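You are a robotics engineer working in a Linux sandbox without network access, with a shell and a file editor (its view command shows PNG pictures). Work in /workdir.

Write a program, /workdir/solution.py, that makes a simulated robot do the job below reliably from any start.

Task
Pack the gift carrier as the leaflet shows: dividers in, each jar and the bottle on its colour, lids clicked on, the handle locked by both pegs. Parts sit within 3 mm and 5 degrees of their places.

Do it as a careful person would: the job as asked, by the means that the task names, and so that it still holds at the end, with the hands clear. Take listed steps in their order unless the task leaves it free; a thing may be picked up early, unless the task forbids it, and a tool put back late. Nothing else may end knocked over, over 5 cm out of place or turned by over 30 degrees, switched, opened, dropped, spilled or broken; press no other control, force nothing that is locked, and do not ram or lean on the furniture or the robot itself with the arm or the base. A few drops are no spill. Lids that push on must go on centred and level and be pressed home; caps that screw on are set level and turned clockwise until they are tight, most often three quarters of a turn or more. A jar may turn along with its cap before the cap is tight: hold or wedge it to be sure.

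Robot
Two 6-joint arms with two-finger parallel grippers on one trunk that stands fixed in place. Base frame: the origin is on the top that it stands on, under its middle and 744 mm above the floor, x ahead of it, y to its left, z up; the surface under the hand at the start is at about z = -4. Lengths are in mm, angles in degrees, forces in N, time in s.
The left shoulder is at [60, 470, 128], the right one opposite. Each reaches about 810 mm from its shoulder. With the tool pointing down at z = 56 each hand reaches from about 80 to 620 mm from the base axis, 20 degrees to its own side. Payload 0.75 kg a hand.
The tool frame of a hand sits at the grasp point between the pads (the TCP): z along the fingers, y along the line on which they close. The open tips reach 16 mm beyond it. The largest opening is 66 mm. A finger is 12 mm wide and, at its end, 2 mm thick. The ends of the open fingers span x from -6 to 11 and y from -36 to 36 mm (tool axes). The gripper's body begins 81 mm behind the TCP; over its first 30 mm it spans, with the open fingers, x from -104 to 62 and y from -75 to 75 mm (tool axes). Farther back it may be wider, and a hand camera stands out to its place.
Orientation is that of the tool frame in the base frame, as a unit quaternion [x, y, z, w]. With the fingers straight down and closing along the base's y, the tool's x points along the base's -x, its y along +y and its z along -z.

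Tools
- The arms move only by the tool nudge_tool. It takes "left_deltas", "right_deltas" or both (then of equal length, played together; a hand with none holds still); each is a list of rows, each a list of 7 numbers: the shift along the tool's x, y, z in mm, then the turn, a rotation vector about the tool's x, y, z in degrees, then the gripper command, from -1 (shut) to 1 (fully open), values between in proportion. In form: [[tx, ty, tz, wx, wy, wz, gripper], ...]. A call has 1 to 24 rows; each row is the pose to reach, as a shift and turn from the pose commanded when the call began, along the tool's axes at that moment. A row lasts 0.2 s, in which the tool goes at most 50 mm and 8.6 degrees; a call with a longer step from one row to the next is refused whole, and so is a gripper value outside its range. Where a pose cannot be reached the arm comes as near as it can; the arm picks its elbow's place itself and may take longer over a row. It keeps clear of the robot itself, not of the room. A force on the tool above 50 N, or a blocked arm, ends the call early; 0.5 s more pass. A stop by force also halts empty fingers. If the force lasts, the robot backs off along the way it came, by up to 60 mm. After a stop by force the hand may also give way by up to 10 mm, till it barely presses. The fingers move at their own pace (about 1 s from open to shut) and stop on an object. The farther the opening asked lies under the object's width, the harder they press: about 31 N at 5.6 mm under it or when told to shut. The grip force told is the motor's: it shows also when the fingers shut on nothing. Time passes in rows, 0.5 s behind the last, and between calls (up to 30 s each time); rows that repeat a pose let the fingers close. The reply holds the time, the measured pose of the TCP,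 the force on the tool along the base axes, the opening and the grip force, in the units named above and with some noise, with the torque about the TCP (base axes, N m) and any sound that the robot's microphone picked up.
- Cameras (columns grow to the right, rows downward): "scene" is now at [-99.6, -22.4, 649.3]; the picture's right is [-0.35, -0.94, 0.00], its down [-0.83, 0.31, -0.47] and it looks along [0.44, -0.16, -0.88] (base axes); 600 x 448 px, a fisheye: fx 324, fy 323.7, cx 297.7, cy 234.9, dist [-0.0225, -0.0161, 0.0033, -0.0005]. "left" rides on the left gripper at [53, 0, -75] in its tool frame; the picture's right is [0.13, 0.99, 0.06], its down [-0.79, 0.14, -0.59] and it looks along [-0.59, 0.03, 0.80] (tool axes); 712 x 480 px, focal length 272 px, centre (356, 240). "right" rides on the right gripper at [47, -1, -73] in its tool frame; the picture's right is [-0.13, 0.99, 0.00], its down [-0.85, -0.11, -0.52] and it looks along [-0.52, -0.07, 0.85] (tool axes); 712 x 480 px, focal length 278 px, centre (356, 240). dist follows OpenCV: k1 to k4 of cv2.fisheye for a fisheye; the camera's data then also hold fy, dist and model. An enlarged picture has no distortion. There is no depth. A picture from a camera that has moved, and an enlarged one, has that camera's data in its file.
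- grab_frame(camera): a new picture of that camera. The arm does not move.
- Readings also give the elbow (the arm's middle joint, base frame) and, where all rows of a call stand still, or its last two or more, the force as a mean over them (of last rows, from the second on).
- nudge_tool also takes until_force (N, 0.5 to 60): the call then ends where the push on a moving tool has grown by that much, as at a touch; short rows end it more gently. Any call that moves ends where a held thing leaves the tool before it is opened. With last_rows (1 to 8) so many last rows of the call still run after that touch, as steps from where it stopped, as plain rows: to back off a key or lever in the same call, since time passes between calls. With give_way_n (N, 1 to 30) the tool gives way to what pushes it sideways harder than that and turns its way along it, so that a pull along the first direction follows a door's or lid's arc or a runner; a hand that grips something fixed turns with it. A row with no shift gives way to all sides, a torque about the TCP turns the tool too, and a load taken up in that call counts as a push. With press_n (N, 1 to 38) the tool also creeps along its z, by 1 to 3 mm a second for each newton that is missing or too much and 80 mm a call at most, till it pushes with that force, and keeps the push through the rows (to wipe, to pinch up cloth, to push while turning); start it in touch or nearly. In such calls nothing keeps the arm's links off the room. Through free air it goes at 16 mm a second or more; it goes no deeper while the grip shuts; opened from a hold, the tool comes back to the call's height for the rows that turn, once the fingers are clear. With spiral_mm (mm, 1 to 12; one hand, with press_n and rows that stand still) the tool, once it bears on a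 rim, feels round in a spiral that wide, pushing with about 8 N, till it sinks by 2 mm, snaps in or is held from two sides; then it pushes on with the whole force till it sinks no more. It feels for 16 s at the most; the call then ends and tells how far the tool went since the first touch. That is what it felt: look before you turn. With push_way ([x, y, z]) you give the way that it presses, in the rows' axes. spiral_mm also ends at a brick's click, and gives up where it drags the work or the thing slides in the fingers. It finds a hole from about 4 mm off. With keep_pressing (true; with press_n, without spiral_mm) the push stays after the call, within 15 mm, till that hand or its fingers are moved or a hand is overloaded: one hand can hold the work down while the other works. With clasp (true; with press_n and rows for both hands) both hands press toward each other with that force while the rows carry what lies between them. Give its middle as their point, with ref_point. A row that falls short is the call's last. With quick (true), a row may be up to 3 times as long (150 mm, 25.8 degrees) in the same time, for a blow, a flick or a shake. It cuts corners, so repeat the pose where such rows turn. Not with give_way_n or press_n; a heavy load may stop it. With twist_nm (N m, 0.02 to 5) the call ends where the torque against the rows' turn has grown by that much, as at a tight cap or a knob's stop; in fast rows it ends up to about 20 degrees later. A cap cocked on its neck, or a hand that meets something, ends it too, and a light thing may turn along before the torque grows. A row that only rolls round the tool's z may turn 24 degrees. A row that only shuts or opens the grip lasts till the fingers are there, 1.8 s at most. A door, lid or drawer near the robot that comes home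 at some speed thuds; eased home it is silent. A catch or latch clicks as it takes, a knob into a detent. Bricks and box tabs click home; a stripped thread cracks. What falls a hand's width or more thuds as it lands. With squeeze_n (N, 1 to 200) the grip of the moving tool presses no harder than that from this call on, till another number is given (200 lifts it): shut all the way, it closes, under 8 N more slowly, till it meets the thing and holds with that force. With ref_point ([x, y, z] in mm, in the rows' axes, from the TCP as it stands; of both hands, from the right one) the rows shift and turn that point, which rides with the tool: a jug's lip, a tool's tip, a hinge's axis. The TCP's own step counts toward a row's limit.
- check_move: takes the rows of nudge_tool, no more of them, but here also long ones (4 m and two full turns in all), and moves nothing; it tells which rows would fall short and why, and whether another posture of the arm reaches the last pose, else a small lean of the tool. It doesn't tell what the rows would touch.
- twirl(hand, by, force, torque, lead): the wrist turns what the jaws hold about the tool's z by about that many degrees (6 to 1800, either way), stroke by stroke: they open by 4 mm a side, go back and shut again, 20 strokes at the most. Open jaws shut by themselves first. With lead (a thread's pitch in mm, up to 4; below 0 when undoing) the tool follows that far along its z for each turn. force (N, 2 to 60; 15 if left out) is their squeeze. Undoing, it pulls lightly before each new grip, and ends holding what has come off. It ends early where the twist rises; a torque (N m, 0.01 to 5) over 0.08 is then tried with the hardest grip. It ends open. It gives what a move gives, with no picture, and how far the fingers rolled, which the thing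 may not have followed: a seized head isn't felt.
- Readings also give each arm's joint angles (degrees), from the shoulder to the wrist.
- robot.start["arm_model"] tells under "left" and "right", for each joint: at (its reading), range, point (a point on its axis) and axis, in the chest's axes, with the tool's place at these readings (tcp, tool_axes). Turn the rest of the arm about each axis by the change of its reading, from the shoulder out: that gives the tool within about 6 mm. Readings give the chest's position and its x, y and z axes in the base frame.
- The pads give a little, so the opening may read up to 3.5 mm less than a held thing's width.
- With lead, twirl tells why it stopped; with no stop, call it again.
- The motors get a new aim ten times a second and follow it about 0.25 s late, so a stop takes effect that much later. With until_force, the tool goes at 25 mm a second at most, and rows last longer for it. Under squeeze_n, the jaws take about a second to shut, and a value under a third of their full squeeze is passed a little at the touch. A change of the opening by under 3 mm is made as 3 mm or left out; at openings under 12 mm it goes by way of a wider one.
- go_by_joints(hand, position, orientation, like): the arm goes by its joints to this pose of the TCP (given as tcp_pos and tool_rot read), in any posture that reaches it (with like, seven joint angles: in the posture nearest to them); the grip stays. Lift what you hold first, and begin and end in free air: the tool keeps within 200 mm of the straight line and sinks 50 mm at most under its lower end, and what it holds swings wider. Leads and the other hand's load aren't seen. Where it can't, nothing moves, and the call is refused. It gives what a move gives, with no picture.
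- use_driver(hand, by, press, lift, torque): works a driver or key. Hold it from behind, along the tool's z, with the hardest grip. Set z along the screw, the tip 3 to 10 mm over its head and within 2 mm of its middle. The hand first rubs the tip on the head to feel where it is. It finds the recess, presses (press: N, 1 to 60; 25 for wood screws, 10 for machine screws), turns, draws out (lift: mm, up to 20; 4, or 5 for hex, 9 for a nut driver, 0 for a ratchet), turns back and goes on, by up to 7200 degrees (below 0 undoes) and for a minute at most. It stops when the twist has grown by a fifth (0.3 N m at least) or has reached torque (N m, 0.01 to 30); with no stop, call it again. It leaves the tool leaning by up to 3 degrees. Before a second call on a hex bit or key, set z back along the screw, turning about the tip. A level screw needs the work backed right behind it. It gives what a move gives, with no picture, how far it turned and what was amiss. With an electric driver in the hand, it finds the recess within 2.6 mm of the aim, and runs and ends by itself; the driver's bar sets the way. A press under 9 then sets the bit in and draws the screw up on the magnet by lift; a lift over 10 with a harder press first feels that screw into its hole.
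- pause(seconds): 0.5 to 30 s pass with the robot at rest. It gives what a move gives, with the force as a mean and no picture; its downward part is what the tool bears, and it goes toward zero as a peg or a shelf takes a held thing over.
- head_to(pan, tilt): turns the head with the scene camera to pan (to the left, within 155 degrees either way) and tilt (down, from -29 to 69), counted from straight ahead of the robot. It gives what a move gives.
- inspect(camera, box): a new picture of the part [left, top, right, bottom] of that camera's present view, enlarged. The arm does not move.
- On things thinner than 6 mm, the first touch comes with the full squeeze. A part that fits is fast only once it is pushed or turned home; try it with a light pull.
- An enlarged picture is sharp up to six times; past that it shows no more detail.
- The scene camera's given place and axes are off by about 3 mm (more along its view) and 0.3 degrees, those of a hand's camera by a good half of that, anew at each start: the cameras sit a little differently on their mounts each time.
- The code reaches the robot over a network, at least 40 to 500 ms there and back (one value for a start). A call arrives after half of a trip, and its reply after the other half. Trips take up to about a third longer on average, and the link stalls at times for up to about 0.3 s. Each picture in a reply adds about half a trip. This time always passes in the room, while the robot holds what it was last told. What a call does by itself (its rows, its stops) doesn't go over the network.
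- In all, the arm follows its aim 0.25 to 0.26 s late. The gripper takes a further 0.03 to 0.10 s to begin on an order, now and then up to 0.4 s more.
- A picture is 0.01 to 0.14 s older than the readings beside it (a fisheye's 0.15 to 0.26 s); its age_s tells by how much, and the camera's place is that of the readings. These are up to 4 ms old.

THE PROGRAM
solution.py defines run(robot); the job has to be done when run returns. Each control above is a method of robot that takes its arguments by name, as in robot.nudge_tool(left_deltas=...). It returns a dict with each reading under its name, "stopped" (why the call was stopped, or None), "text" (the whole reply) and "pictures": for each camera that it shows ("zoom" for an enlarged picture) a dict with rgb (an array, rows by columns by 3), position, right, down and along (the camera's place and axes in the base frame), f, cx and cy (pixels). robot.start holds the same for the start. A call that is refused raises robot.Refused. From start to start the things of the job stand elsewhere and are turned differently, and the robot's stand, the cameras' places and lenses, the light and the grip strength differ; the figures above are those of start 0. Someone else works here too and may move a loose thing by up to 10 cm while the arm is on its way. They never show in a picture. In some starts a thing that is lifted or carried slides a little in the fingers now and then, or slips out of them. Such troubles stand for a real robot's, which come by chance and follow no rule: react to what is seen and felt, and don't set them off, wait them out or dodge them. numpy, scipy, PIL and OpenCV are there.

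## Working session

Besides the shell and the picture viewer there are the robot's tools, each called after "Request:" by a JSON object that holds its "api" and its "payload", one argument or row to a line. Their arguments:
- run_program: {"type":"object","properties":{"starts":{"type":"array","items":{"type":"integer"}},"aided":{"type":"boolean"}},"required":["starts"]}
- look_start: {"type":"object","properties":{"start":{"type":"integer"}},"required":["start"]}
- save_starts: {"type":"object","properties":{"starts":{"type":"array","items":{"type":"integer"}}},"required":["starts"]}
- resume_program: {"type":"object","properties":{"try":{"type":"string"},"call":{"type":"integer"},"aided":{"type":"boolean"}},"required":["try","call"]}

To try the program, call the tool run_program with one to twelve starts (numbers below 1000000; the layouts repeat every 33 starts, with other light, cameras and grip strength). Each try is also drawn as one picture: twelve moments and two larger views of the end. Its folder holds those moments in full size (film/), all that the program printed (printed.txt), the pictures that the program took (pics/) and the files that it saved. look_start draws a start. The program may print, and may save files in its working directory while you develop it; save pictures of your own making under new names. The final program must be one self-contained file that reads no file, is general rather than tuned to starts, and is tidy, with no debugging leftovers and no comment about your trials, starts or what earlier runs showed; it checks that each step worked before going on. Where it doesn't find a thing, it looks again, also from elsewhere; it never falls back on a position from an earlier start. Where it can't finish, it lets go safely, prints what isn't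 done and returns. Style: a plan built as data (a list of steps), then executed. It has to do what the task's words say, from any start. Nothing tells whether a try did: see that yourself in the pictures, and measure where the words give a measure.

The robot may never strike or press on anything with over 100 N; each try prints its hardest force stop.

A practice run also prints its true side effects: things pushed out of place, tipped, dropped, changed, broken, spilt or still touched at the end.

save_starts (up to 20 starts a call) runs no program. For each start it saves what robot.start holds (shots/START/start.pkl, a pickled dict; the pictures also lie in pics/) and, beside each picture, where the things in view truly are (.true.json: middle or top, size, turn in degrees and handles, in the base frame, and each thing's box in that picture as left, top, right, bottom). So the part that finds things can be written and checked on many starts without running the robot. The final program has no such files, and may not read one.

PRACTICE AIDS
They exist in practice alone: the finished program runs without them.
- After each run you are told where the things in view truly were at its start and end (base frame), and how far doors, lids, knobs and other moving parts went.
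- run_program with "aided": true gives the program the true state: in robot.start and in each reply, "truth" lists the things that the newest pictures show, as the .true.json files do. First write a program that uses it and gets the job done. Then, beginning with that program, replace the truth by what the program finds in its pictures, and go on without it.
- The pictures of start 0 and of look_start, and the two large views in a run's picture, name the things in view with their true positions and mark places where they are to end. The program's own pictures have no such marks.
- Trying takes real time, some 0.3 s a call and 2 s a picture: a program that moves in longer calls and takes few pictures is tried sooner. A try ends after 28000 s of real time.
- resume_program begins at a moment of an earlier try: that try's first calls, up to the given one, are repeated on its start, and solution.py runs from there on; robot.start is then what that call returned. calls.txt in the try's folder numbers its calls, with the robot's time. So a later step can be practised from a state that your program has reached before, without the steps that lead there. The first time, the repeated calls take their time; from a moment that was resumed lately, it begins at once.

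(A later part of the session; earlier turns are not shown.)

```bash
cd /workdir && cat src/d_kin.py src/e_arm.py
```

```text
# ---------------------------------------------------------------- the arms' kinematics

SIDES = {"left": 1, "right": -1}
UPPER, CRANK, FORE, HAND = 300.0, 60.0, 300.0, 199.7


def shoulder(side):
    return np.array([60.0, 470.0 * SIDES[side], 128.0])


def linkage(side, q):
    """Tool pose, and a point on each joint's axis and its direction."""
    waist = rz(q[0])
    upper = waist @ ry(q[1])
    fore = upper @ ry(q[2]) @ rz(q[3])
    hand = fore @ ry(q[4]) @ rz(q[5])
    base = shoulder(side)
    elbow = base + upper @ [CRANK, 0, UPPER]
    wrist = elbow + FORE * fore[:, 2]
    return (pose(hand, wrist + HAND * hand[:, 2]), np.array([base, base, elbow, wrist, wrist, wrist]),
            np.array([EZ, waist[:, 1], waist[:, 1], fore[:, 2], fore[:, 1], hand[:, 2]]))


def forward(side, q):
    return linkage(side, q)[0]


def inverse(side, T):
    """Joint angles, elbow up, for one tool pose or many."""
    w = T[..., :3, 3] - HAND * T[..., :3, 2] - shoulder(side)
    a, d, bend = np.hypot(CRANK, UPPER), norm(w, axis=-1), np.arctan2(CRANK, UPPER)
    q0 = np.arctan2(w[..., 1], w[..., 0])
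    q1 = (np.arctan2(np.hypot(w[..., 0], w[..., 1]), w[..., 2]) - bend
          - np.arccos(np.clip((a * a + d * d - FORE ** 2) / (2 * a * d), -1, 1)))
    q2 = np.pi + bend - np.arccos(np.clip((a * a + FORE ** 2 - d * d) / (2 * a * FORE), -1, 1))
    y = np.stack([-np.sin(q0), np.cos(q0), 0 * q0], -1)
    z = np.stack([np.cos(q0) * np.sin(q1 + q2), np.sin(q0) * np.sin(q1 + q2), np.cos(q1 + q2)], -1)
    M = np.stack([np.cross(y, z), y, z], -2) @ T[..., :3, :3]
    return np.stack([q0, q1, q2, np.arctan2(M[..., 1, 2], M[..., 0, 2]),
                     np.arccos(np.clip(M[..., 2, 2], -1, 1)), np.arctan2(M[..., 2, 1], -M[..., 2, 0])], -1) / RAD


def jacobian(side, q):
    """Shift and turn of the tool, along the base's axes, for one degree of each joint."""
    T, points, axes = linkage(side, q)
    return np.vstack([np.cross(axes, T[:3, 3] - points).T * RAD, axes.T])


def gravity(side, q):
    """Rough torque of the arm's own weight on each joint (N m)."""
    _, points, axes = linkage(side, q)
    torque = np.zeros(6)
    for weight, centre, joints in ((8, (points[1] + points[2]) / 2, 2), (7, (points[2] + points[3]) / 2, 3),
                                   (9, points[3] + 80 * axes[5], 6)):
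        torque[:joints] += 1e-3 * weight * (np.cross(EZ, centre - points) * axes).sum(1)[:joints]
    return torque


def to_mast(side, waist, upper, elbow):
    """How near the forearm comes to the axis of the scene camera's leaning mast."""
    bearing, first, second = (np.exp(1j * RAD * angle[..., None]) for angle in (waist, upper, upper + elbow))
    along, (x, y, z) = complex(UPPER, CRANK) * first + np.linspace(0, FORE, 9) * second, shoulder(side)
    return abs(complex(x, y) + along.imag * bearing + (z + along.real) / 3).min(-1)


def strain(side, q, spare=0.0):
    """A cost of postures: small where they are easy, infinite where a joint has less than spare to go, where
    the left upper arm leans back too far toward the wall beside the table, or where the mast is in the way."""
    waist, upper, elbow, roll, pitch, last = np.moveaxis(q, -1, 0)
    to_wall = 10 * (16.5 - (side == "left") * np.sin(waist * RAD) * upper)
    possible = np.min([elbow - 23, 170 - elbow, 72 - abs(upper), 82 - abs(roll), pitch - 13, 124 - pitch,
                       170 - abs(last), 165 - abs(waist), to_wall, to_mast(side, waist, upper, elbow) - 108], 0) > spare
    cost = ((np.maximum(60 - elbow, 0) / 22) ** 2 + (np.maximum(35 - pitch, 0) / 15) ** 2
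            + (roll / 60) ** 2 + (last / 150) ** 2)
    return np.where(possible, cost, np.inf)


def down(yaw=0.0, tilt=0.0):
    """The tool pointing down and, by tilt, toward the direction yaw."""
    return rz(yaw) @ ry(180 - tilt)


# The gripper along the tool's axes. A finger is given by sections: z, then its span in x and in y.
PAD = np.array([3.0, 0.0, 12.0])
FINGER = np.array([(16, -2.5, 8.5, 0, 2.5), (0, -8, 13, 0, 9), (-20, -15, 19, 1, 17.5),
                   (-40, -22, 30, 4, 30), (-52, -25, 32, 4, 35), (-66, -25, 32, 4, 35)])
BODY = np.array([((-22, -75, -101), (33, 75, -72)), ((20, -14, -98), (66, 14, -66)),
                 ((-116, -24, -140), (-38, 24, -92)), ((-40, -26, -225), (26, 26, -84))])
OUTLINE = np.vstack([patch(*np.linspace(*box, 3).T) for box in BODY] + [patch([0], (-36, 36), (16, -40))])


def finger_sections(gap, levels):
    x0, x1, y0, y1 = (np.interp(-np.array(levels), -FINGER[:, 0], column) for column in FINGER.T[1:])
    ring = [(x, y + gap / 2, levels) for x in (x0, (x0 + x1) / 2, x1) for y in (y0, y1)]
    points = np.transpose(ring, (0, 2, 1)).reshape(-1, 3)
    return [points, points * (1, -1, 1)]


def hand_blocks(gap):
    """The corners of convex blocks that make up the gripper."""
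    return finger_sections(gap, FINGER[:, 0]) + [patch(*box.T) for box in BODY]


def hand_shape():
    """Boxes round the gripper and the space between its fingers."""
    s = Shape()
    for block in [np.vstack(finger_sections(46, FINGER[i:i + 2, 0])) for i in range(len(FINGER) - 1)] + [*BODY]:
        s.box(*np.transpose([block.min(0), block.max(0)]).ravel())
    return s


def upward(T):
    """The way up from a pose of the tool; beside an arm's foot it slants away from that, along the pads."""
    away = min(((T[:3, 3] - shoulder(side)) * (1, 1, 0) for side in SIDES), key=norm)
    slant = unit(away) * np.clip((170 - norm(away)) / 40, 0, 0.8)
    return EZ + slant - slant @ T[:3, 1] * T[:3, 1]


def retreat(T):
    """The way up on which the open fingers slide off what is between them."""
    _, y, z = T[:3, :3].T
    return unit(upward(T) - y[2] * y - abs(y[2]) * z)


@functools.lru_cache(200)
def hand_points(gap):
    """Points on the gripper; those on its body lie a little outside it."""
    points = finger_sections(gap, np.array([16, 10, 3, -5, -14, -25, -38, -52, -66.0]))
    for low, high in BODY[:3] + [[-3], [3]]:
        xs, ys, zs = (np.linspace(a, b, int((b - a) / 18) + 2) for a, b in zip(low, high))
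        points += [patch(xs, ys, zs[-1:]), patch(xs[[0, -1]], ys, zs[:-1]), patch(xs[1:-1], ys[[0, -1]], zs[:-1])]
    return np.vstack(points + [patch((-45, 0, 45), (-35, 0, 35), (-135, -170, -205, -240))])


def crowding(side, T, points, room):
    """A cost of tool poses that bring these points near the arm's foot; it is infinite within room of its axis."""
    at = points @ T[..., :3, :3].swapaxes(-1, -2) + T[..., None, :3, 3] - shoulder(side)
    at[..., 2] = np.maximum(at[..., 2] + 40, 0)
    gap = norm(at, axis=-1).min(-1)
    return np.where(gap > room, (np.maximum(140 - gap, 0) / 7) ** 2, np.inf)


# ---------------------------------------------------------------- moving a soft arm

OPEN = 66.0
STIFFNESS = np.array([85, 265, 240, 57, 110, 25]) * RAD


class Setback(Exception):
    """Something did not go as planned; the step may be tried again."""


class Arm:
    """One arm. Its motors rest off their aims by a sag and a friction play, which are learnt as it
    moves; its readings are off by errors that are found from the hand camera's pictures."""

    def __init__(self, robot, side):
        self.robot, self.side = robot, side
        self.home = pose(down(-100 * SIDES[side], 38), (310, 325 if side == "left" else -370, 320))
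        self.offsets, self.footing, self.fix = np.zeros(6), np.eye(4), np.eye(4)
        self.tool = Frame(np.eye(4))
        self.pads = Frame(shift(*PAD), self.tool)
        self.hand = Thing("hand", hand_shape(), np.eye(4), self.tool)
        self.held, self.hold, self.opening, self.sounds = None, None, OPEN, ""
        self.pushing, self.tried = np.zeros(6), []
        self.play, self.doubt = np.zeros(12), spread(*[0.15] * 6, *[0.06] * 6)
        self.read(robot.start)
        self.aim = self.tool.T.copy()
        self.lens = robot.start["pictures"][side]
        self.told_mount = inv(self.aim) @ camera_pose(self.lens)
        self.camera = Frame(self.told_mount.copy(), self.tool)

    def read(self, reply):
        self.gap = reply[self.side + "_finger_gap"]
        self.sounds += str(reply.get("heard") or "")
        turn = Rotation.from_quat(reply[self.side + "_tool_rot"]).as_matrix()
        self.stand_at(pose(turn, reply[self.side + "_tcp_pos"]))

    def stand_at(self, reading):
        self.q = inverse(self.side, reading)
        self.tool.T = self.fix @ self.model(self.q)

    def model(self, q):
        return self.footing @ forward(self.side, q + self.offsets)

    def keep_fix(self):
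        """Take the tool's frame, as pictures have just placed it, as right for this neighbourhood."""
        self.fix = rigid(self.tool.T @ inv(self.model(self.q)))

    def drop_fix(self):
        self.fix, self.tool.T = np.eye(4), self.model(self.q)

    def joints(self, T):
        return inverse(self.side, inv(self.fix @ self.footing) @ T) - self.offsets

    def strain(self, T, spare=0.0):
        """A cost of tool poses, for the joints and for the room beside the arm's foot."""
        return strain(self.side, self.joints(T), spare) + crowding(self.side, T, OUTLINE, 122)

    def lag(self, q, ways):
        """How far the aims lie from the joints when these last moved in the given ways."""
        load = gravity(self.side, q)
        sag = -load * (0, 0.17, 0.1, 0.8, 0.6, 0)
        friction = np.array([0.15, 0.15 + 0.1 * abs(load[1]), 0.1 + 0.08 * abs(load[2]), 0.1, 0.14, 0.15])
        return sag + self.play[:6] + ways * (friction + self.play[6:])

    def learn(self, ways):
        moved = np.eye(6)[abs(ways) == 1]
        H = np.hstack([moved, moved * ways])
        back = moved @ inv(jacobian(self.side, self.q))
        noise = back @ spread(0.3, 0.3, 0.3, 0.15, 0.15, 0.15) @ back.T + 0.04 ** 2 * np.eye(len(H))
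        gain = self.doubt @ H.T @ inv(H @ self.doubt @ H.T + noise)
        surprise = inverse(self.side, self.aim) - self.q - self.lag(self.q, ways)
        self.play += gain @ moved @ np.clip(surprise, -0.6, 0.6)
        self.doubt -= gain @ H @ self.doubt

    def send(self, aims):
        """Command these poses, one a row."""
        rows = [T for A, B in zip([self.aim, *aims], aims) for T in straight(A, B, 48, 8.3)]
        for first in range(0, len(rows), 24):
            part = rows[first:first + 24]
            deltas = [[*between(self.aim, T).tolist(), 2 * self.opening / OPEN - 1] for T in part]
            self.order(self.robot.nudge_tool, part[-1], **{self.side + "_deltas": deltas})

    def order(self, control, aim, **arguments):
        """Make a call that moves the arm, and keep track of the pose that it commands."""
        try:
            reply = control(**arguments)
        except self.robot.Refused as refusal:
            raise Setback(f"the {self.side} arm refused a move: {refusal}") from refusal
        self.read(reply)
        self.aim = rigid(aim)
        if reply["stopped"]:
            self.aim = forward(self.side, self.q)
            raise Setback(f"the {self.side} arm was stopped: {reply['stopped']}")
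        if "out of reach" in reply["text"]:
            self.aim = forward(self.side, self.q + self.lag(self.q, 0))
            raise Setback(f"the {self.side} arm fell short of a pose")

    def move(self, poses, push=(0, 0, 0), free=True):
        """Lead the tool through these poses, and end with a push (N) on what it touches."""
        path = self.joints(np.array(poses))
        ways = np.clip(np.diff([self.q, *path], axis=0) * len(path) / 0.06, -1, 1)
        torque = 1e-3 * jacobian(self.side, path[-1])[:3].T @ push / RAD
        beyond = np.linspace(self.pushing, torque / STIFFNESS, len(path) + 1)[1:]
        self.pushing = beyond[-1]
        far = min(norm(poses[-1][:3, 3] - self.tool.T[:3, 3]) + 3 * abs(path[-1] - self.q).max(), 250)
        self.doubt += spread(*[0.02 + 0.0005 * far] * 6, *[0.008] * 6)
        self.send([forward(self.side, q + self.lag(q, way) + more) for q, way, more in zip(path, ways, beyond)])
        if free:
            self.learn(ways[-1])

    def glide(self, T, step=6.0, free=True):
        self.move(straight(self.tool.T, T, step, 2.5), free=free)

    def settle(self, T, within, step=6.0, tries=4):
        """Glide to a pose and correct till the tool is that near it, sideways."""
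        for _ in range(tries):
            self.glide(T, step)
            miss, turn = self.tool.T[:3, 3] - T[:3, 3], rotvec(self.tool.T @ inv(T))
            if norm(miss) > 9:
                raise Setback(f"something holds the {self.side} hand back")
            if norm([*miss * (1, 1, 0.5), *turn * (0.5, 0.5, 1)]) < within:
                break

    def lower(self, T):
        """Sink to a pose in short strokes, or till something bears the hand up."""
        for stage in straight(self.tool.T, T, 10):
            self.glide(stage, 2, free=False)
            if self.tool.T[2, 3] > stage[2, 3] + 5:
                break
        self.relax()

    def relax(self):
        """Stay, and push on nothing."""
        self.move([self.tool.T] * 2, free=False)

    def fingers(self, opening):
        self.opening = float(np.clip(opening, 0, OPEN))
        self.send([self.aim] * 2)
        self.doubt += spread(0, 0.08, 0.06, 0.05, 0.08, 0, *[0] * 6)

    def go_home_by_joints(self):
        """A move to a pose given outright, after which the commanded pose is known exactly."""
        mirror = np.tile((-SIDES[self.side], 1), 3)
        self.order(self.robot.go_by_joints, self.home, hand=self.side, position=self.home[:3, 3].tolist(),
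                   orientation=Rotation.from_matrix(self.home[:3, :3]).as_quat().tolist(),
                   like=np.insert(mirror * inverse(self.side, self.home), 2, 0).tolist())

    def parked(self):
        return norm(between(self.home, self.tool.T)) < 40

    def points(self):
        """Points on the hand and on what it holds, along the tool's axes."""
        points = [hand_points(max(self.gap, self.opening))]
        if self.held:
            points.append(apply(inv(self.tool.T) @ self.held.W, self.held.shape.points[::2]))
        return np.vstack(points)

    def blocks(self):
        """Convex blocks, in the world, that cover the arm."""
        _, points, _ = linkage(self.side, self.q + self.offsets)
        cube = patch(*[(-34, 34)] * 3)
        limbs = [np.vstack([cube + points[i], cube + points[i + 1]]) for i in (1, 2)]
        return [apply(self.tool.T, block) for block in hand_blocks(self.gap)] + limbs

    def view(self):
        picture = self.robot.grab_frame(camera=self.side)["pictures"][self.side]
        self.stand_at(camera_pose(picture) @ inv(self.told_mount))
        view = View(picture, self.camera)
        view.cover(self.blocks()[:2], 5)
        return view
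```

```bash
cd /workdir && cat src/g_ways.py
```

```text
# ---------------------------------------------------------------- choosing holds and ways

# For each kind: where the finger tips may hold it (x, z, turn, width between the pads, cost), the heights over its
# seat at which it meets a narrow mouth, the way out of the seat along its own axes, and its play at a mouth.
Part = namedtuple("Part", "holds mouths out play")
PARTS = {
    "long divider": Part([(x, 18, 0, 8, abs(x) / 50) for x in (0, -12, 12)], [34], EZ, 0.5),
    "short divider": Part([(x, 18, 0, 8, abs(x) / 50) for x in (-20, 20, -32, 32)], [34, 16.6], EZ, 0.5),
    "jar": Part([(0, 37.5, 0, 44, 0)], [34], EZ, 2.0),
    "bottle": Part([(0, 44, 0, 44, 0)], [34], EZ, 2.0),
    "lid": Part([(0, 4, 0, 45, 0)], [11.5], EZ, 0.6),
    "handle": Part([(x, 113, 0, 24, abs(x) / 50) for x in (0, -30, 30)], [36], EZ, 0.6),
    "peg": Part([(-11, 3, 0, 16, 0.2), (-11, 3, 180, 16, 0.2), (-14, 3, 0, 16, 3), (-14, 3, 180, 16, 3),
                 (0, 3, 90, 38.5, 1.5), (0, 3, 270, 38.5, 1.5)], [20.6], -EX, 0.8),
}
TILTS = (0, 12, -12, 16, 20, 24, -24, 28, 33, -33, 40, -40, 48, -48)
TIP = PAD + 4 * EZ
ROOM_TO_TAKE, ROOM_TO_LEAVE, ROOM_IN_NOTCH = 12.0, 7.0, 5.0
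MEETING_HEIGHT = 170.0

# A hold: the tool's pose in the part's frame, the width between the pads, how much wider they may open,
# and whether the part can be seated with it.
Hold = namedtuple("Hold", "cost T width room seats", defaults=[False])
# A carry: the like poses of a hold in which a thing is taken and is left, and where it is left.
Carry = namedtuple("Carry", "cost arm thing hold taken left place")


def upright_holds(kind, scale):
    for (x, z, yaw, width, cost), tilt in itertools.product(PARTS[kind].holds, TILTS):
        height = z * scale + 4 * np.cos(tilt * RAD) + 5.5 * abs(np.sin(tilt * RAD))
        pads = pose(down(yaw, tilt), (x * scale, 0, height))
        yield Hold(cost + (tilt / 30) ** 2 / 2, pads @ shift(*-PAD), width * scale, ROOM_TO_TAKE, seats=True)


def rescue_holds(kind, scale):
    """Holds for a fallen part: slanting ones, with which a quarter turn round the pads stands it up,
    and square ones, to shift it or to hold it out to the other hand."""
    flat = [down(90, 90) @ rz(90) @ ry(tilt) for tilt in (0, 25, -25)]
    tips = {
        "long divider": [*((down(90, tilt), (0, -1.2, 24), 50.4, ROOM_IN_NOTCH) for tilt in (45, 90)),
                         *((R, (x, 0.3, 17), 34, ROOM_TO_TAKE) for R in flat for x in (0, -55, 55, -75, 75))],
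        "short divider": [*((down(90, 90), (x, -1, 6), 55.7, ROOM_IN_NOTCH) for x in (-32.6, 32.6)),
                          *((R, (x, 0.3, 17), 34, ROOM_TO_TAKE) for R in flat for x in (-22, 22, -45, 45))],
        "handle": [*((down(90, tilt), (x, 6, 58), 6, ROOM_TO_TAKE) for x in (-109, 109) for tilt in (45, 90)),
                   *((R, (x, 5, 119), 13, ROOM_TO_TAKE) for R in flat for x in (0, -40, 40))],
        "jar": [(down(0, tilt), (9, 0, 26), 44, ROOM_TO_TAKE) for tilt in (36, 45, 54, 72, 90, 110, 135)],
        "bottle": [(down(0, tilt), (9, 0, 32), 44, ROOM_TO_TAKE) for tilt in (36, 45, 54, 72, 90, 110, 135)],
        "lid": [(down(0, tilt), (3, 0, z), 45, ROOM_TO_TAKE) for tilt, z in ((45, 6), (90, 7), (135, 9))],
        "peg": [*((down(0, -tilt), (-13, 0, 6.5), 16, ROOM_TO_TAKE) for tilt in (45, 75, -75)),
                *((down(0, -tilt), (6, 0, 6.5), 7.5, ROOM_TO_TAKE - 1) for tilt in (0, 45, 60, 75))],
    }
    for (R, tip, width, room), roll in itertools.product(tips[kind], (0, 180)):
        T = pose(R @ rz(roll), np.multiply(tip, scale)) @ shift(*-TIP)
        yield Hold(2 * (ROOM_TO_TAKE - room), T, width * scale, room)


def opening_at(scene, hold, T):
    """How wide the fingers open to take a part at T: in the carrier there is less room."""
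    cramped = scene.carrier.shape.distance(apply(inv(scene.carrier.W), [T[:3, 3]]))[0] < 5
    return min(hold.width + hold.room, hold.width + ROOM_TO_LEAVE if cramped else OPEN)


def tightness(gaps):
    """A cost of the gaps round the hand at nine stages of its way, from the hold outward."""
    return np.where(gaps > 0.6, (5, 4, 3, 4, 5, 6, 6, 6, 6) / np.clip(gaps, 0.6, 25), np.inf).sum(-1)


def like_grips(thing, hold, T):
    """The like poses of a hold on a part at T, and their costs.
    A peg that lies flat may be taken askew by its head, since the pads square it up."""
    if thing.kind != "peg" or hold.width > 20 or thing.fallen or not np.allclose(T, thing.W):
        return np.array(turned(360, KINDS[thing.kind].period, hold.T)), hold.cost
    skews, pads = np.array([0, -14, 14]), shift(*apply(hold.T, PAD))
    return np.array([pads @ pose(rz(skew)) @ inv(pads) @ hold.T for skew in skews]), hold.cost + abs(skews) / 5


def reach_cost(scene, arm, thing, hold, T, seated=False, ignore=()):
    """The cost of the best of the like poses of a hold on a part at T, and that pose; one tried before costs more.
    The hand comes down from above, and at a seat it goes the last stroke the way the part goes in."""
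    part, (grips, cost) = PARTS[thing.kind], like_grips(thing, hold, T)
    up = np.array([[retreat(grip)] for grip in T @ grips])
    back = T[:3, :3] @ part.out * (part.mouths[0] + 12) if seated else 45 * up
    poses = np.repeat((T @ grips)[:, None], 9, axis=1)
    poses[..., :3, 3] += back * np.c_[[0, 1, 2, 3, 3, 3, 3, 3, 3]] / 3 + up * np.c_[[0, 0, 0, 0, 14, 30, 55, 80, 110]]
    joints = arm.joints(poses[:, [0, 3, 5]])
    cost = cost + strain(arm.side, joints, (6, 6, 1.5)).mean(1)
    for earlier in arm.tried:
        cost += 4 * (norm((poses[:, 0] - earlier) * (100, 100, 100, 1), axis=(1, 2)) < 15)
    best, points = (np.inf, None), hand_points(opening_at(scene, hold, T))
    least = cost + tightness((poses[..., 2, :3] @ points.T).min(-1) + poses[..., 2, 3] - scene.level)
    for i in np.argsort(least):
        if least[i] + 0.3 < best[0]:
            as_read = np.array([forward(arm.side, q) for q in joints[i]])
            total = (cost[i] + crowding(arm.side, as_read, points, 104).mean()
                     + tightness(scene.clearance(poses[i], points, [thing, arm.tool, *ignore])))
            best = (total, grips[i]) if total < best[0] else best
    return best


def reach_costs(scene, thing, T, seated=False, ignore=(), like=()):
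    """Cost, pose, arm and hold, for each arm and each hold of a part at T.
    Holds that are impossible in all of the like lists are not looked at."""
    holds = [*upright_holds(thing.kind, scene.scale), *(rescue_holds(thing.kind, scene.scale) if thing.fallen else ())]
    now, entries = np.allclose(T, thing.W), []
    if not now:
        ignore = [*ignore, *(arm.tool for arm in scene.arms)]
    for i, (arm, hold) in enumerate(itertools.product(scene.arms, holds)):
        useless = now and arm.held or seated and not hold.seats or like and all(np.isinf(each[i][0]) for each in like)
        cost, grip = (np.inf, None) if useless else reach_cost(scene, arm, thing, hold, T, seated, ignore)
        entries.append((cost, grip, arm, hold))
    return entries


def cheapest(carries):
    return min(carries, key=lambda carry: carry.cost, default=Carry(np.inf, *[None] * 6))


def best_carry(thing, starts, ends, place=None):
    return cheapest(Carry(take + leave, arm, thing, hold, taken, left, place)
                    for (take, taken, arm, hold), (leave, left, _, _) in zip(starts, ends))


def free_places(scene, thing, near, room, number=3, attitude=UPRIGHT, height=0.0):
    """Poses on the table, not far from a point, where the part would have most room."""
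    period = KINDS[thing.kind].period if attitude is UPRIGHT else 360
    rests = np.array(turned(period, 45, thing.shape.laid(attitude, height)))
    footprint = apply(inv(rests[0]), apply(rests[0], thing.shape.points[::4]) * (1, 1, 0) + 5 * EZ)
    places = []
    for x, y in itertools.product(range(60, 500, 30), range(-390, 400, 30)):
        poses = shift(x, y, scene.level) @ rests
        gaps = scene.clearance(poses, footprint, [thing], room, table=False)
        good = gaps > max(15, 0.6 * gaps.max())
        if good.any():
            places.append((gaps[good].mean() - 0.06 * norm((x, y) - np.array(near)), (x, y), poses[good]))
    chosen = {}
    for _, spot, poses in sorted(places, key=lambda place: -place[0]):
        if len(chosen) < number and all(norm(np.subtract(spot, other)) > 70 for other in chosen):
            chosen[spot] = poses
    return [T for poses in chosen.values() for T in poses]


def carry_to_meet(scene, thing, start):
    """The best carry, from this start, to a place in the air where the other hand can take the part over."""
    take, taken, giver, hold = start
    taker, sign, points = scene.other(giver), SIDES[giver.side], hand_points(OPEN)
    grips = np.array([inv(taken) @ T for each in upright_holds(thing.kind, scene.scale)
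                      for T in turned(360, max(KINDS[thing.kind].period, 45), each.T)])
    gaps = np.array([giver.hand.shape.distance(apply(T, points)).min() for T in grips])
    grips, gaps = grips[gaps > 5], gaps[gaps > 5]
    offers = np.array([pose(down(-sign * yaw, tilt) @ rz(roll), (x, y, scene.level + MEETING_HEIGHT))
                       for x, y, yaw, tilt, roll in itertools.product((200, 290), (-50, 50), (50, 75, 100),
                                                                      (30, 45, 60, 75), range(0, 360, 30))])
    offers = offers[giver.strain(offers, 10) < 3]
    takings = offers[:, None] @ grips
    costs = giver.strain(offers)[:, None] + taker.strain(takings, 14) + 100 / gaps
    costs[sign * takings[..., 1, 2] < 0.4] = np.inf
    load = np.vstack([points, apply(inv(taken), thing.shape.points)])
    for i, j in zip(*np.unravel_index(np.argsort(costs, axis=None)[:200], costs.shape)):
        if min(scene.clearance([offers[i]], load, [thing]), scene.clearance([takings[i, j]], points, [thing])) > 20:
            return Carry(take + costs[i, j] + 10, giver, thing, hold, taken, taken, offers[i] @ inv(taken))
    return cheapest([])


def carry_upright(scene, thing, starts):
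    """The best carry that stands a fallen part up, holds it out to the other hand, or lays it on its side."""
    near = thing.W[:2, 3]
    stands = [(reach_costs(scene, thing, place), place) for place in free_places(scene, thing, near, 60, 5)]
    options = [best_carry(thing, starts, *stand) for stand in stands]
    for start in sorted(starts, key=lambda entry: entry[0]):
        if start[0] + 14 < cheapest(options).cost and thing.parent is None:
            options.append(carry_to_meet(scene, thing, start))
    if cheapest(options).cost > 36:
        for place in free_places(scene, thing, near, 60, 5, KINDS[thing.kind].toppled):
            stop = reach_costs(scene, thing, place)
            first = best_carry(thing, starts, stop, place)
            second = cheapest(best_carry(thing, stop, *stand) for stand in stands)
            options.append(first._replace(cost=max(first.cost, min(second.cost, 30)) + 16))
    return cheapest(options)


def carry_toward(scene, thing, seat, ignore=()):
    """The best carry to a seat, or to a place from where a new hold gets there."""
    starts, ends = reach_costs(scene, thing, thing.W, False, ignore), reach_costs(scene, thing, seat, True, ignore)
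    options = [best_carry(thing, starts, ends)]
    if options[0].cost > 22 and all(np.isfinite([entry[0] for entry in costs]).any() for costs in (starts, ends)):
        for place in free_places(scene, thing, (140, 0), 45, 10):
            stop = reach_costs(scene, thing, place, like=(starts, ends))
            first = best_carry(thing, starts, stop, place)
            options.append(first._replace(cost=max(first.cost, best_carry(thing, stop, ends).cost) + 8))
        if thing.fallen and cheapest(options).cost > 26:
            first = carry_upright(scene, thing, starts)
            options.append(first._replace(cost=first.cost + 12))
    return cheapest(options)


def plan_carry(scene, thing, seat):
    """The next carry that helps to get a part to its seat; it may be of a neighbour that is in the way."""
    options = [carry_toward(scene, thing, seat)]
    for other in scene.loose("handle", "bottle", "jar", "lid", "peg"):
        near = other.shape.distance(apply(inv(other.W), [thing.W[:3, 3], seat[:3, 3]])).min() < 150
        if options[0].cost > 23 and near and other is not thing and not other.fallen and thing.parent is None:
            eased = carry_toward(scene, thing, seat, [other]).cost + 18
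            if eased < options[0].cost:
                starts = reach_costs(scene, other, other.W)
                for place in free_places(scene, other, other.W[:2, 3], 130):
                    aside = best_carry(other, starts, reach_costs(scene, other, place, like=[starts]), place)
                    options.append(aside._replace(cost=eased + 0.1 * aside.cost))
    return cheapest(options)


def next_carry(scene, things, seat):
    """The best carry for any of these like parts; one that has fallen is fetched first."""
    for fallen in (True, False):
        carry = cheapest(plan_carry(scene, thing, seat) for thing in things if thing.fallen == fallen)
        if np.isfinite(carry.cost):
            return carry
    raise Setback(f"no hand can take the {things[0].kind} to its place")


def within_reach(arm, T):
    """The pose, shifted toward or away from the shoulder as little as is needed to reach it."""
    away = unit((T[:3, 3] - HAND * T[:3, 2] - shoulder(arm.side))[:2])
    nearby = (shift(*d * away) @ T for d in sorted(range(-120, 130, 8), key=abs))
    return next((P for P in nearby if np.isfinite(arm.strain(P))), T)


def swing(arm, A, B, inward):
    """Poses from A to B round the shoulder, turning the way the wrist can: drawn inward halfway,
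    or, without that, with all joints turning evenly."""
    a, b, centre = arm.joints(A), arm.joints(B), shoulder(arm.side)
    if inward is None:
        return [arm.model(q) for q in np.linspace(a, b, int(abs(a - b).max() / 4) + 2)]
    turn = (b[0] - b[5]) - (a[0] - a[5])
    turn += rotvec(B[:3, :3] @ (rz(turn) @ A[:3, :3]).T)[2]
    rest = rotvec((rz(turn) @ A[:3, :3]).T @ B[:3, :3])
    ends = [complex(*(T[:2, 3] - centre[:2])) for T in (A, B)]
    bearings, radii = np.angle(ends), np.abs(ends)
    length = norm([np.ptp(bearings) * radii.max(), np.ptp(radii) + 3 * abs(inward), A[2, 3] - B[2, 3]])
    poses = []
    for s in np.linspace(0, 1, int(max(length / 26, abs(turn) / 7, norm(rest) / 5)) + 2):
        radius = radii @ (1 - s, s) - inward * np.sin(np.pi * s)
        at = radius * np.exp(1j * bearings @ (1 - s, s)) + complex(*centre[:2])
        height = (1 - s) * A[2, 3] + s * B[2, 3]
        poses.append(pose(rz(s * turn) @ A[:3, :3] @ rot(s * rest), (at.real, at.imag, height)))
    return poses


def route(scene, arm, B):
    """The lowest clear way from where the tool is to B: up, across and down."""
    A, points, ignore = arm.tool.T, arm.points(), [arm.tool]
    at_start, at_end = scene.clearance([A, B], points, ignore) - 0.5
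    hang = -min((points @ T[2, :3]).min() for T in (A, B))
    heights = np.arange(scene.level + hang + (35 if arm.held else 115), 340, 15)
    for beside, room, height, inward in [*itertools.product((5, 0), (16, 8), heights, (0, 70, -70, 150)),
                                         *itertools.product([0], [8], heights[::-1], [None])]:
        C, D = (within_reach(arm, shift(*upward(T) * (height - T[2, 3])) @ T) if T[2, 3] < height else T
                for T in (A, B))
        up, across, drop = straight(A, C, 14), swing(arm, C, D, inward), straight(D, B, 14)
        across[1:-1] = [within_reach(arm, T) for T in across[1:-1]]
        if (np.isfinite(arm.strain(np.array(across[1:]))).all()
                and scene.clearance(across, points, ignore, room).min() >= room
                and scene.clearance(up + drop, points, ignore, 7).min() > min(beside, at_start, max(at_end, 0))):
            return up + across[1:] + drop[:-1] + straight(([D] + drop)[-2], B, 7)
    raise Setback(f"the {arm.side} hand finds no clear way")


def viewpoints(scene, arm, number):
    """Postures, as unlike as can be, from which the hand's camera sees the whole carrier."""
    centre = scene.carrier.W[:3, 3]
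    ahead = unit((centre - shoulder(arm.side)) * (1, 1, 0))
    corners = apply(scene.carrier.W, scene.carrier.shape.corners())
    poses = []
    for yaw, tilt, back, aside, height in itertools.product(range(0, 360, 20), (-25, 0, 25, 40), (0, 50, 100, 160, 230),
                                                            (-130, -60, 0, 60, 130), (165, 215)):
        T = pose(down(yaw, tilt), centre - back * ahead + aside * np.cross(EZ, ahead) + height * EZ)
        c = apply(inv(T @ arm.camera.T), corners)
        across, downward = (c[:, :2] / np.maximum(c[:, 2:], 1)).T
        if abs(across).max() < 1.0 and -0.8 < downward.min() and downward.mean() < -0.2:
            poses.append(T)
    poses = np.array(poses)
    poses = poses[(arm.strain(poses, 6) < 2.5) & (scene.clearance(poses, hand_points(OPEN)) > 24)]
    joints = arm.joints(poses) * (2, 1.5, 1, 1.5, 1, 1)
    chosen = [int(joints[:, 5].argmin())]
    while len(chosen) < number:
        chosen.append(int(norm(joints[:, None] - joints[chosen], axis=2).min(1).argmax()))
    return poses[sorted(chosen, key=lambda i: joints[i, 5])]


def lookouts(scene, arm):
    """Poses from which the hand's camera looks over its side of the table."""
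    poses = []
    for bearing, far in ((0, 300), (35, 430), (40, 250), (70, 430), (85, 250)):
        yaw = -bearing * SIDES[arm.side]
        poses.append(pose(down(yaw, -5), shoulder(arm.side) + rz(yaw) @ (far, 0, 100)))
    return [T for T in poses if scene.clearance([T], hand_points(OPEN))[0] > 24]
```

```bash
cd /workdir && cat src/h_hands.py
```

```text
# ---------------------------------------------------------------- taking, carrying and seating

TOOL_DOUBT = spread(0.7, 0.7, 0.5, 0.15, 0.15, 0.2)
PEG_HOME, WELL_PLACED, MISS_ALLOWED, TURN_ALLOWED, TURN_DOUBT = 1.25, 2.3, 3.0, 5.0, 5.0


class Unseen(Setback):
    """The fingers hold a thing, but the cameras do not tell how."""


def travel(scene, arm, T):
    """Take a hand to a pose, with the other one out of the way unless it holds a thing out."""
    if not scene.other(arm).held:
        park(scene, scene.other(arm))
    arm.drop_fix()
    arm.move(route(scene, arm, T))


def park(scene, arm):
    arm.drop_fix()
    if not arm.parked():
        arm.move(route(scene, arm, arm.home))


def study_arms(scene, views):
    """Look at the carrier from many postures, and so learn where the hands truly are."""
    shots = []
    for arm in scene.arms:
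        for T in viewpoints(scene, arm, 7):
            travel(scene, arm, T)
            shots.append((arm, arm.view(), arm.q))
    for arm in scene.arms:
        park(scene, arm)
    for priors in ([spread(9, 9, 9, 3, 3, 3), spread(3, 3, 3, 1, 1, 1)], [spread(3, 3, 3, 1, 1, 1)]):
        looks = []
        for arm, view, q in shots:
            view.frame = camera = Frame(arm.footing @ forward(arm.side, q + arm.offsets) @ arm.camera.T)
            for prior in priors:
                covariances, shares = fit([view], [scene.carrier], {camera: prior}, scene.things)
            if shares[scene.carrier][0] > SURE:
                looks.append((arm, q, inv(scene.carrier.W) @ camera.W, covariances[camera]))
        scene.calibrate(looks, views)
    if min(sum(look[0] is arm for look in looks) for arm in scene.arms) < 3:
        raise Setback("the hands' cameras do not show the carrier well enough")


def clear_of(scene, thing, T, gap=32):
    """The pose to which the tool retreats from T to be that far beyond a thing."""
    up = retreat(T)
    top = max((apply(part.W, part.shape.corners()) @ up).max() for part in scene.group(thing))
    return shift(*up * (top + gap - T[:3, 3] @ up)) @ T


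def empty_hand(arm):
    arm.held, arm.pads.T = None, shift(*PAD)


def check_hold(scene, arm):
    """Raise a setback if the fingers have shut on nothing."""
    thing = arm.held
    if thing and arm.gap < max(0.8 * arm.hold.width - 4, 2):
        thing.fallen = scene.shaken = True
        scene.forget(thing)
        empty_hand(arm)
        raise Setback(f"the {thing.kind} has left the fingers")


def locate(scene, arm, thing):
    """Find, with the hand's camera, just where the hand is against a thing that rests. Gives the view."""
    views, before = [arm.view()], thing.T
    if thing.fallen:
        views.append(scene.zoom_on([thing], 30))
    for coarse, reach in ((True, 4.0), (False, 1.5)):
        priors = {thing: scene.resting(thing, reach, 1.0), arm.tool: spread(0.3, 0.3, 1.0, 0.3, 0.3, 0.1)}
        share, count = fit(views, scene.group(thing), priors, scene.solids(), coarse)[1][thing]
    if share < SURE or count < 20:
        thing.T, thing.doubts = before, thing.doubts + 1
        thing.fallen |= thing.doubts > 1
        arm.drop_fix()
        raise Setback(f"the {thing.kind} is not where it was seen")
    if thing.fallen:
        scene.raise_to_table(thing)
    arm.keep_fix()
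    return views[0]


def check_neighbours(scene, view, thing):
    """Raise a setback, once for each, if things that might now be in the hand's way have left their places."""
    near = [other for other in scene.loose() if other is not thing and not other.doubts
            and other.shape.distance(apply(inv(other.W), [thing.W[:3, 3]]))[0] < 150]
    gone = near and scene.gone([view, scene.zoom_on(near)], near, 0.45)
    if gone:
        for other in gone:
            other.doubts += 1
        raise Setback(f"a {gone[0].kind} nearby is not where it was seen")


def way_out(scene, arm):
    """The direction in which the held part comes free: upward, unless it is a peg in its hole."""
    thing = arm.held
    pinned = thing.kind == "peg" and scene.carrier.shape.distance(
        apply(inv(scene.carrier.W) @ thing.W, thing.shape.points)).min() < -1.5
    return thing.W[:3, :3] @ PARTS["peg"].out if pinned else upward(arm.tool.T)


def take(scene, carry):
    """Grip a thing, and lift it or have the other hand leave it."""
    arm, giver, thing, hold = carry.arm, scene.other(carry.arm), carry.thing, carry.hold
    arm.tried.append(thing.W @ carry.taken)
    arm.opening = opening_at(scene, hold, thing.W)
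    if arm.opening < arm.gap - 3:
        arm.fingers(arm.opening)
    travel(scene, arm, clear_of(scene, thing, thing.W @ carry.taken, 42 if thing.fallen else 32))
    check_neighbours(scene, locate(scene, arm, thing), thing)
    if scene.clearance([thing.W @ carry.taken], arm.points(), [thing], table=False)[0] < -1:
        raise Setback(f"the {thing.kind} needs another hold")
    arm.settle(clear_of(scene, thing, thing.W @ carry.taken, 22), hold.room / 8)
    arm.settle(thing.W @ carry.taken, 0.8)
    arm.fingers(0)
    if not hold.width - 4.5 < arm.gap < hold.width + 2.5:
        raise Setback(f"the fingers did not shut on the {thing.kind}")
    thing.attach(arm.pads)
    thing.T = thing.T @ carry.taken @ inv(carry.left)
    squared = inv(arm.pads.T) @ inv(carry.left)
    thing.T = pose(squared[:3, :3], (thing.T[0, 3], squared[1, 3], thing.T[2, 3]))
    arm.held, arm.hold, thing.fallen = thing, hold, False
    if giver.held:
        empty_hand(giver)
        giver.fingers(giver.hold.width + giver.hold.room)
        giver.glide(giver.tool.T @ shift(z=-60), free=False)
    else:
        arm.glide(shift(*30 * way_out(scene, arm)) @ arm.tool.T, free=False)
    check_hold(scene, arm)


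def look_at_carrier(scene, also=()):
    """A view from the scene camera, with the carrier fitted to it, and one from each hand.
    Those of parked hands are enlarged, and fitted to the carrier."""
    carrier, before = scene.carrier, scene.carrier.T
    things = [*scene.group(carrier), *also]
    views = [scene.zoom_on(things)]
    share, count = fit(views, [carrier], {carrier: scene.resting(carrier, 3.5, 0.05)}, scene.things)[1][carrier]
    if share < SURE or count < 30:
        carrier.T = before
        if count >= 30:
            raise Setback("the carrier is not where it was seen")
    for arm in scene.arms:
        if not arm.parked():
            views.append(arm.view())
            continue
        view = scene.zoom_on(things, arm=arm)
        share, count = fit([view], [carrier], {view.frame: PARKED_DOUBT}, scene.things)[1][carrier]
        if share > SURE and count > 60:
            views.append(view)
    return views


def between_pads(arm):
    """Whether the held thing, as it is thought to lie, is between the pads and no wider there than they are apart."""
    pads = [PAD + (0, y * arm.gap, 0) for y in (0, -0.5, 0.5)]
    middle, *sides = arm.held.shape.distance(apply(inv(arm.held.W) @ arm.tool.T, pads))
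    return middle < 3 and sum(sides) > -6.5


def watch(scene, arm, seat, reach=1.0):
    """Find just how the held thing lies in the fingers and against its seat.
    The farther it seems to have slid, the clearer the pictures have to show it."""
    thing, carrier = arm.held, scene.carrier
    check_hold(scene, arm)
    views = look_at_carrier(scene, [thing]) if seat.parent else [arm.view(), scene.zoom_on([thing])]
    load, before, fits = scene.group(thing), arm.pads.T, {}
    for stage, (wider, sunk) in enumerate(((reach, 0), (reach, 0), (2, 0), (2, 16), (4, 0))):
        if stage < 2 or max(fits) < 0.6:
            arm.pads.T = shift(*-sunk * arm.tool.T[2, :3]) @ before
            priors = {arm.pads: spread(3 * wider, 0.7 * reach, 3 * wider, 1.5 * reach, 5 * wider, reach)}
            shares = fit(views, load, priors, scene.things, coarse=stage > 0)[1]
            fits[between_pads(arm) * max(shares.values())[0] - 0.025 * min(stage, 3)] = arm.pads.T
    if max(fits) < 0.45:
        arm.pads.T = before
        raise Unseen(f"the {thing.kind} is not to be seen in the fingers")
    arm.pads.T = fits[max(fits)]
    if seat.parent:
        priors.update({carrier: scene.resting(carrier, 1.0, 0.05), arm.tool: TOOL_DOUBT})
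        if seat.parent is not carrier:
            priors[seat.parent] = scene.resting(seat.parent, 1.0, 0.1)
    fit(views, [*load, *seat.chain()[1:]], priors, scene.things, coarse=False)
    arm.keep_fix()


def open_hand(arm, parent):
    """Let go of the held thing, which from now on rides on parent."""
    arm.held.attach(parent)
    empty_hand(arm)
    arm.fingers(arm.hold.width + min(arm.hold.room, ROOM_TO_LEAVE))


def rise_over(scene, arm, thing):
    arm.glide(clear_of(scene, thing, arm.tool.T), free=False)


def let_go(scene, arm, parent=None):
    thing = arm.held
    open_hand(arm, parent)
    if not arm.hold.seats:
        arm.glide(arm.tool.T @ shift(z=-35), free=False)
    rise_over(scene, arm, thing)


def set_down(scene, arm, place):
    """Put the held thing on the table."""
    thing = arm.held

    def tool_at(height):
        return shift(z=height) @ place @ inv(thing.W) @ arm.tool.T

    travel(scene, arm, tool_at(15))
    leeway = np.inf
    with contextlib.suppress(Unseen):
        watch(scene, arm, Frame(place), 0.25)
        leeway = 12
    goal = tool_at(-1.5)
    arm.lower(goal)
    if arm.tool.T[2, 3] > goal[2, 3] + leeway:
        arm.tried.append(goal)
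        raise Setback(f"something holds the {arm.side} hand up")
    let_go(scene, arm)
    thing.T = pose(place[:3, :3], (*thing.T[:2, 3], thing.shape.laid(place[:3, :3], scene.level)[2, 3]))
    thing.fallen = lean(place) > 30
    locate(scene, arm, thing)


def hold_out(scene, arm, place):
    """Hold the thing in the air, for the other hand to take."""
    travel(scene, arm, place @ inv(arm.held.W) @ arm.tool.T)
    with contextlib.suppress(Unseen):
        watch(scene, arm, Frame(place))
    arm.held.fallen = True


def tool_for(arm, seat, height, aside=(0, 0, 0)):
    """The pose of the tool that has the held part so far out of its seat."""
    return seat.W @ shift(*PARTS[arm.held.kind].out * height + aside) @ inv(arm.held.W) @ arm.tool.T


def way_left(thing, seat):
    corners = thing.shape.corners()
    return ((apply(inv(seat.W) @ thing.W, corners) - corners) @ PARTS[thing.kind].out).max()


def check_drag(scene, before):
    if norm(between(before, scene.carrier.T) * (1, 1, 1, 2, 2, 2)) > 4:
        raise Setback("the carrier is being pushed along")


def pass_mouth(scene, arm, seat, mouth):
    """Try lightly, again and again, till the held part gets past a height at which it may catch."""
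    thing, before = arm.held, scene.carrier.T
    part, rng = PARTS[thing.kind], np.random.default_rng(len(arm.tried))
    for attempt in range(12):
        aside = np.cross(part.out, rng.normal(size=3)) * min(0.1 * attempt, 0.7)
        arm.settle(tool_for(arm, seat, mouth + 3, aside), part.play, 3)
        arm.glide(tool_for(arm, seat, mouth - 6, aside), 2, free=False)
        watch(scene, arm, seat, 0.5)
        if way_left(thing, seat) < mouth - 2:
            return
        check_drag(scene, before)
        arm.glide(tool_for(arm, seat, mouth + 9), 4, free=False)
        if norm(rotvec(arm.pads.T)) > 25:
            break
    raise Setback(f"the {thing.kind} does not go in")


def enter(scene, arm, seat):
    """Bring the held part to its seat and lead it in."""
    mouths = np.multiply(PARTS[arm.held.kind].mouths, scene.scale)
    travel(scene, arm, tool_for(arm, seat, mouths[0] + 12))
    watch(scene, arm, seat)
    way = [tool_for(arm, seat, height) for height in (mouths[0], 5)]
    if scene.clearance(way, hand_points(arm.gap), [arm.tool]).min() < (0 if arm.held.kind == "peg" else -2.5):
        raise Setback(f"the {arm.held.kind} has shifted too far in the fingers")
    for mouth in mouths:
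        pass_mouth(scene, arm, seat, mouth)


def slide(scene, arm, seat, height, leeway, push=0):
    """Slide the held part on, in short strokes, down to some height over its seat, easing it where it binds."""
    thing, before = arm.held, scene.carrier.T
    out, rng = PARTS[thing.kind].out, np.random.default_rng(0)
    for attempt in range(6):
        aside = np.cross(out, rng.normal(size=3)) * min(0.5 * attempt, 1.5)
        way = way_left(thing, seat) - height
        for goal in np.linspace(height + way, height, int(abs(way) / 12) + 2)[1:]:
            arm.glide(tool_for(arm, seat, goal, aside), 3, free=False)
            if way_left(thing, seat) > goal + 6:
                break
        else:
            if push:
                arm.move([tool_for(arm, seat, height - 1, aside)] * 2, -push * seat.W[:3, :3] @ out, free=False)
            if way_left(thing, seat) < height + leeway:
                return
        arm.glide(tool_for(arm, seat, way_left(thing, seat) + 4), 3, free=False)
        watch(scene, arm, seat, 0.6)
        check_drag(scene, before)
    raise Setback(f"the {thing.kind} does not go home")


def centre(arm, seat):
    """Lift the held jar or bottle a little and stand it down again, till it is in the middle of its cell."""
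    aside, floor = np.zeros(3), np.clip(between(seat.W, arm.held.W)[2] - 1, -0.5, 1.5)
    for attempt in range(8):
        miss = between(seat.W, arm.held.W)[:3] * (1, 1, 0)
        if norm(miss) < 0.7 + 0.07 * attempt:
            break
        if attempt:
            aside -= 0.5 * miss
        arm.glide(tool_for(arm, seat, floor + 5, aside), 3)
        arm.glide(tool_for(arm, seat, floor, aside), 2, free=False)


def slot_in(scene, arm, seat):
    """Seat a divider or the handle."""
    enter(scene, arm, seat)
    slide(scene, arm, seat, 0, 3, push=4)
    arm.relax()
    let_go(scene, arm, scene.carrier)


def stand_in(scene, arm, seat):
    """Stand a jar or the bottle in its cell."""
    enter(scene, arm, seat)
    slide(scene, arm, seat, -0.5, 5)
    centre(arm, seat)
    let_go(scene, arm, scene.carrier)


def poking(hold, point, direction):
    """A pose of the tool on a part, shifted so that shut fingers would touch it at a point."""
    tips = apply(hold, [TIP - 5.5 * EX, TIP + 5.5 * EX])
    weights = np.exp(2 * (tips - tips.mean(0)) @ direction)
    return shift(*point - weights @ tips / weights.sum()) @ hold


def click_on(scene, arm, seat):
    """Set a lid on its jar, and press on its middle with the shut fingers, harder and harder, till it clicks."""
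    lid = arm.held
    arm.sounds = ""
    enter(scene, arm, seat)
    jar = seat.parent
    arm.settle(tool_for(arm, seat, 3.5, between(jar.W, jar.seat.W)[:3] * (1, 1, 0)), 0.8, 2)
    touching = seat.W @ poking(inv(lid.W) @ arm.tool.T, lid.shape.bounds()[1] * EZ, -EZ)
    open_hand(arm, jar)
    lid.T = seat.T
    arm.glide(shift(z=9) @ touching, free=False)
    arm.fingers(0)
    arm.settle(shift(z=5) @ touching, 1.5)
    for force in (5, 12, 19, 26, 32, 37, 42):
        if not clicked(arm):
            arm.move([touching] * 3, -force * EZ, free=False)
    arm.relax()
    rise_over(scene, arm, lid)
    arm.fingers(40)
    if not clicked(arm):
        lid.attach(None)
        lid.fallen = True
        raise Setback("the lid does not click")


def clicked(arm):
    return "snap" in arm.sounds or "click" in arm.sounds


def nudging(scene, arm, seat):
    """The pose of the tool on the held peg in which shut fingers would touch the middle of its head.
    Where there is room, they lean back more than they taper, so that their tips come first."""
    (back, _, low), (_, _, high) = arm.held.shape.bounds()
    hold = inv(arm.held.W) @ arm.tool.T
    for turn in np.linspace(min(np.arcsin(hold[0, 2]) / RAD - 21, 0), 0, 5):
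        T = poking(pose(ry(turn)) @ hold, np.array([back, 0, (low + high) / 2]), EX)
        start = seat.W @ shift(-13) @ T
        if np.isfinite(arm.strain(start)) and scene.clearance([start], hand_points(40), [arm.tool])[0] > 4:
            break
    return T


def pin_in(scene, arm, seat):
    """Put a peg most of the way in, let go, and nudge it home with the shut fingers.
    They slant upward, and to either side in turn, since a peg that droops or lies askew binds in its hole."""
    peg = arm.held
    enter(scene, arm, seat)
    slide(scene, arm, seat, 4.5, 3)
    arm.relax()
    look_at_carrier(scene)
    if way_left(peg, seat) > 7:
        slide(scene, arm, seat, 4.5, 3)
        arm.relax()
    touching = nudging(scene, arm, seat)
    open_hand(arm, scene.carrier)
    for beyond, aside in ((2, 0), (3, 0.25), (3, -0.25), (5, 0)):
        way = np.array([1, aside, 0.25])
        arm.settle(seat.W @ shift(*-13 * way) @ touching, 1.2)
        arm.fingers(0)
        arm.glide(seat.W @ shift(*beyond * way) @ touching, 2, free=False)
        arm.glide(seat.W @ shift(-10) @ touching, free=False)
        arm.fingers(40)
        peg.T = seat.T @ shift(-1.5)
        if measure(scene, look_at_carrier(scene), peg, arm)[0] < PEG_HOME:
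            break
    rise_over(scene, arm, peg)


def nearest_like(thing, seat):
    """Of the poses in which a part would look as in a seat, the one nearest to its own."""
    period = KINDS[thing.kind].period
    turn = heading(inv(seat.W) @ thing.W)
    return seat.T @ pose(rz(turn if period < 180 else turn - wrap(turn, period)))


def measure(scene, views, thing, arm=None):
    """How far, in mm and in degrees, a part that was let go is from its seat, which it cannot lie below."""
    carrier, seat = scene.carrier, nearest_like(thing, thing.seat)
    priors = {thing: spread(1.5, 0.7, 1.5, 2, 2, 1), carrier: scene.resting(carrier, 0.5, 0.05)}
    if thing.kind in ("jar", "bottle"):
        thing.T = pose(seat[:3, :3], (*thing.T[:2, 3], seat[2, 3]))
        priors[thing] = scene.resting(thing, 2.5 if scene.shaken else 1.5, 0.2)
    elif "divider" in thing.kind:
        thing.T = seat @ twist(between(seat, thing.T) * (0, 0, 1, 0, 1, 0))
        priors[thing] = spread(0.3, 0.5, 0.8, 1, 1, 0.4)
    fit(views, scene.group(thing), {thing: priors[thing]}, scene.things)
    if arm:
        priors[arm.tool] = TOOL_DOUBT
    shares = fit(views, [*scene.group(thing), carrier], priors, scene.things, coarse=False)[1]
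    if any(share < 0.4 and count > 15 for share, count in shares.values()):
        return np.inf, np.inf
    middle = shift(*thing.shape.bounds().mean(0))
    miss = between(seat @ middle, thing.T @ middle)
    miss[2] = max(miss[2], 0)
    return norm(miss[:3]), norm(miss[3:])
```

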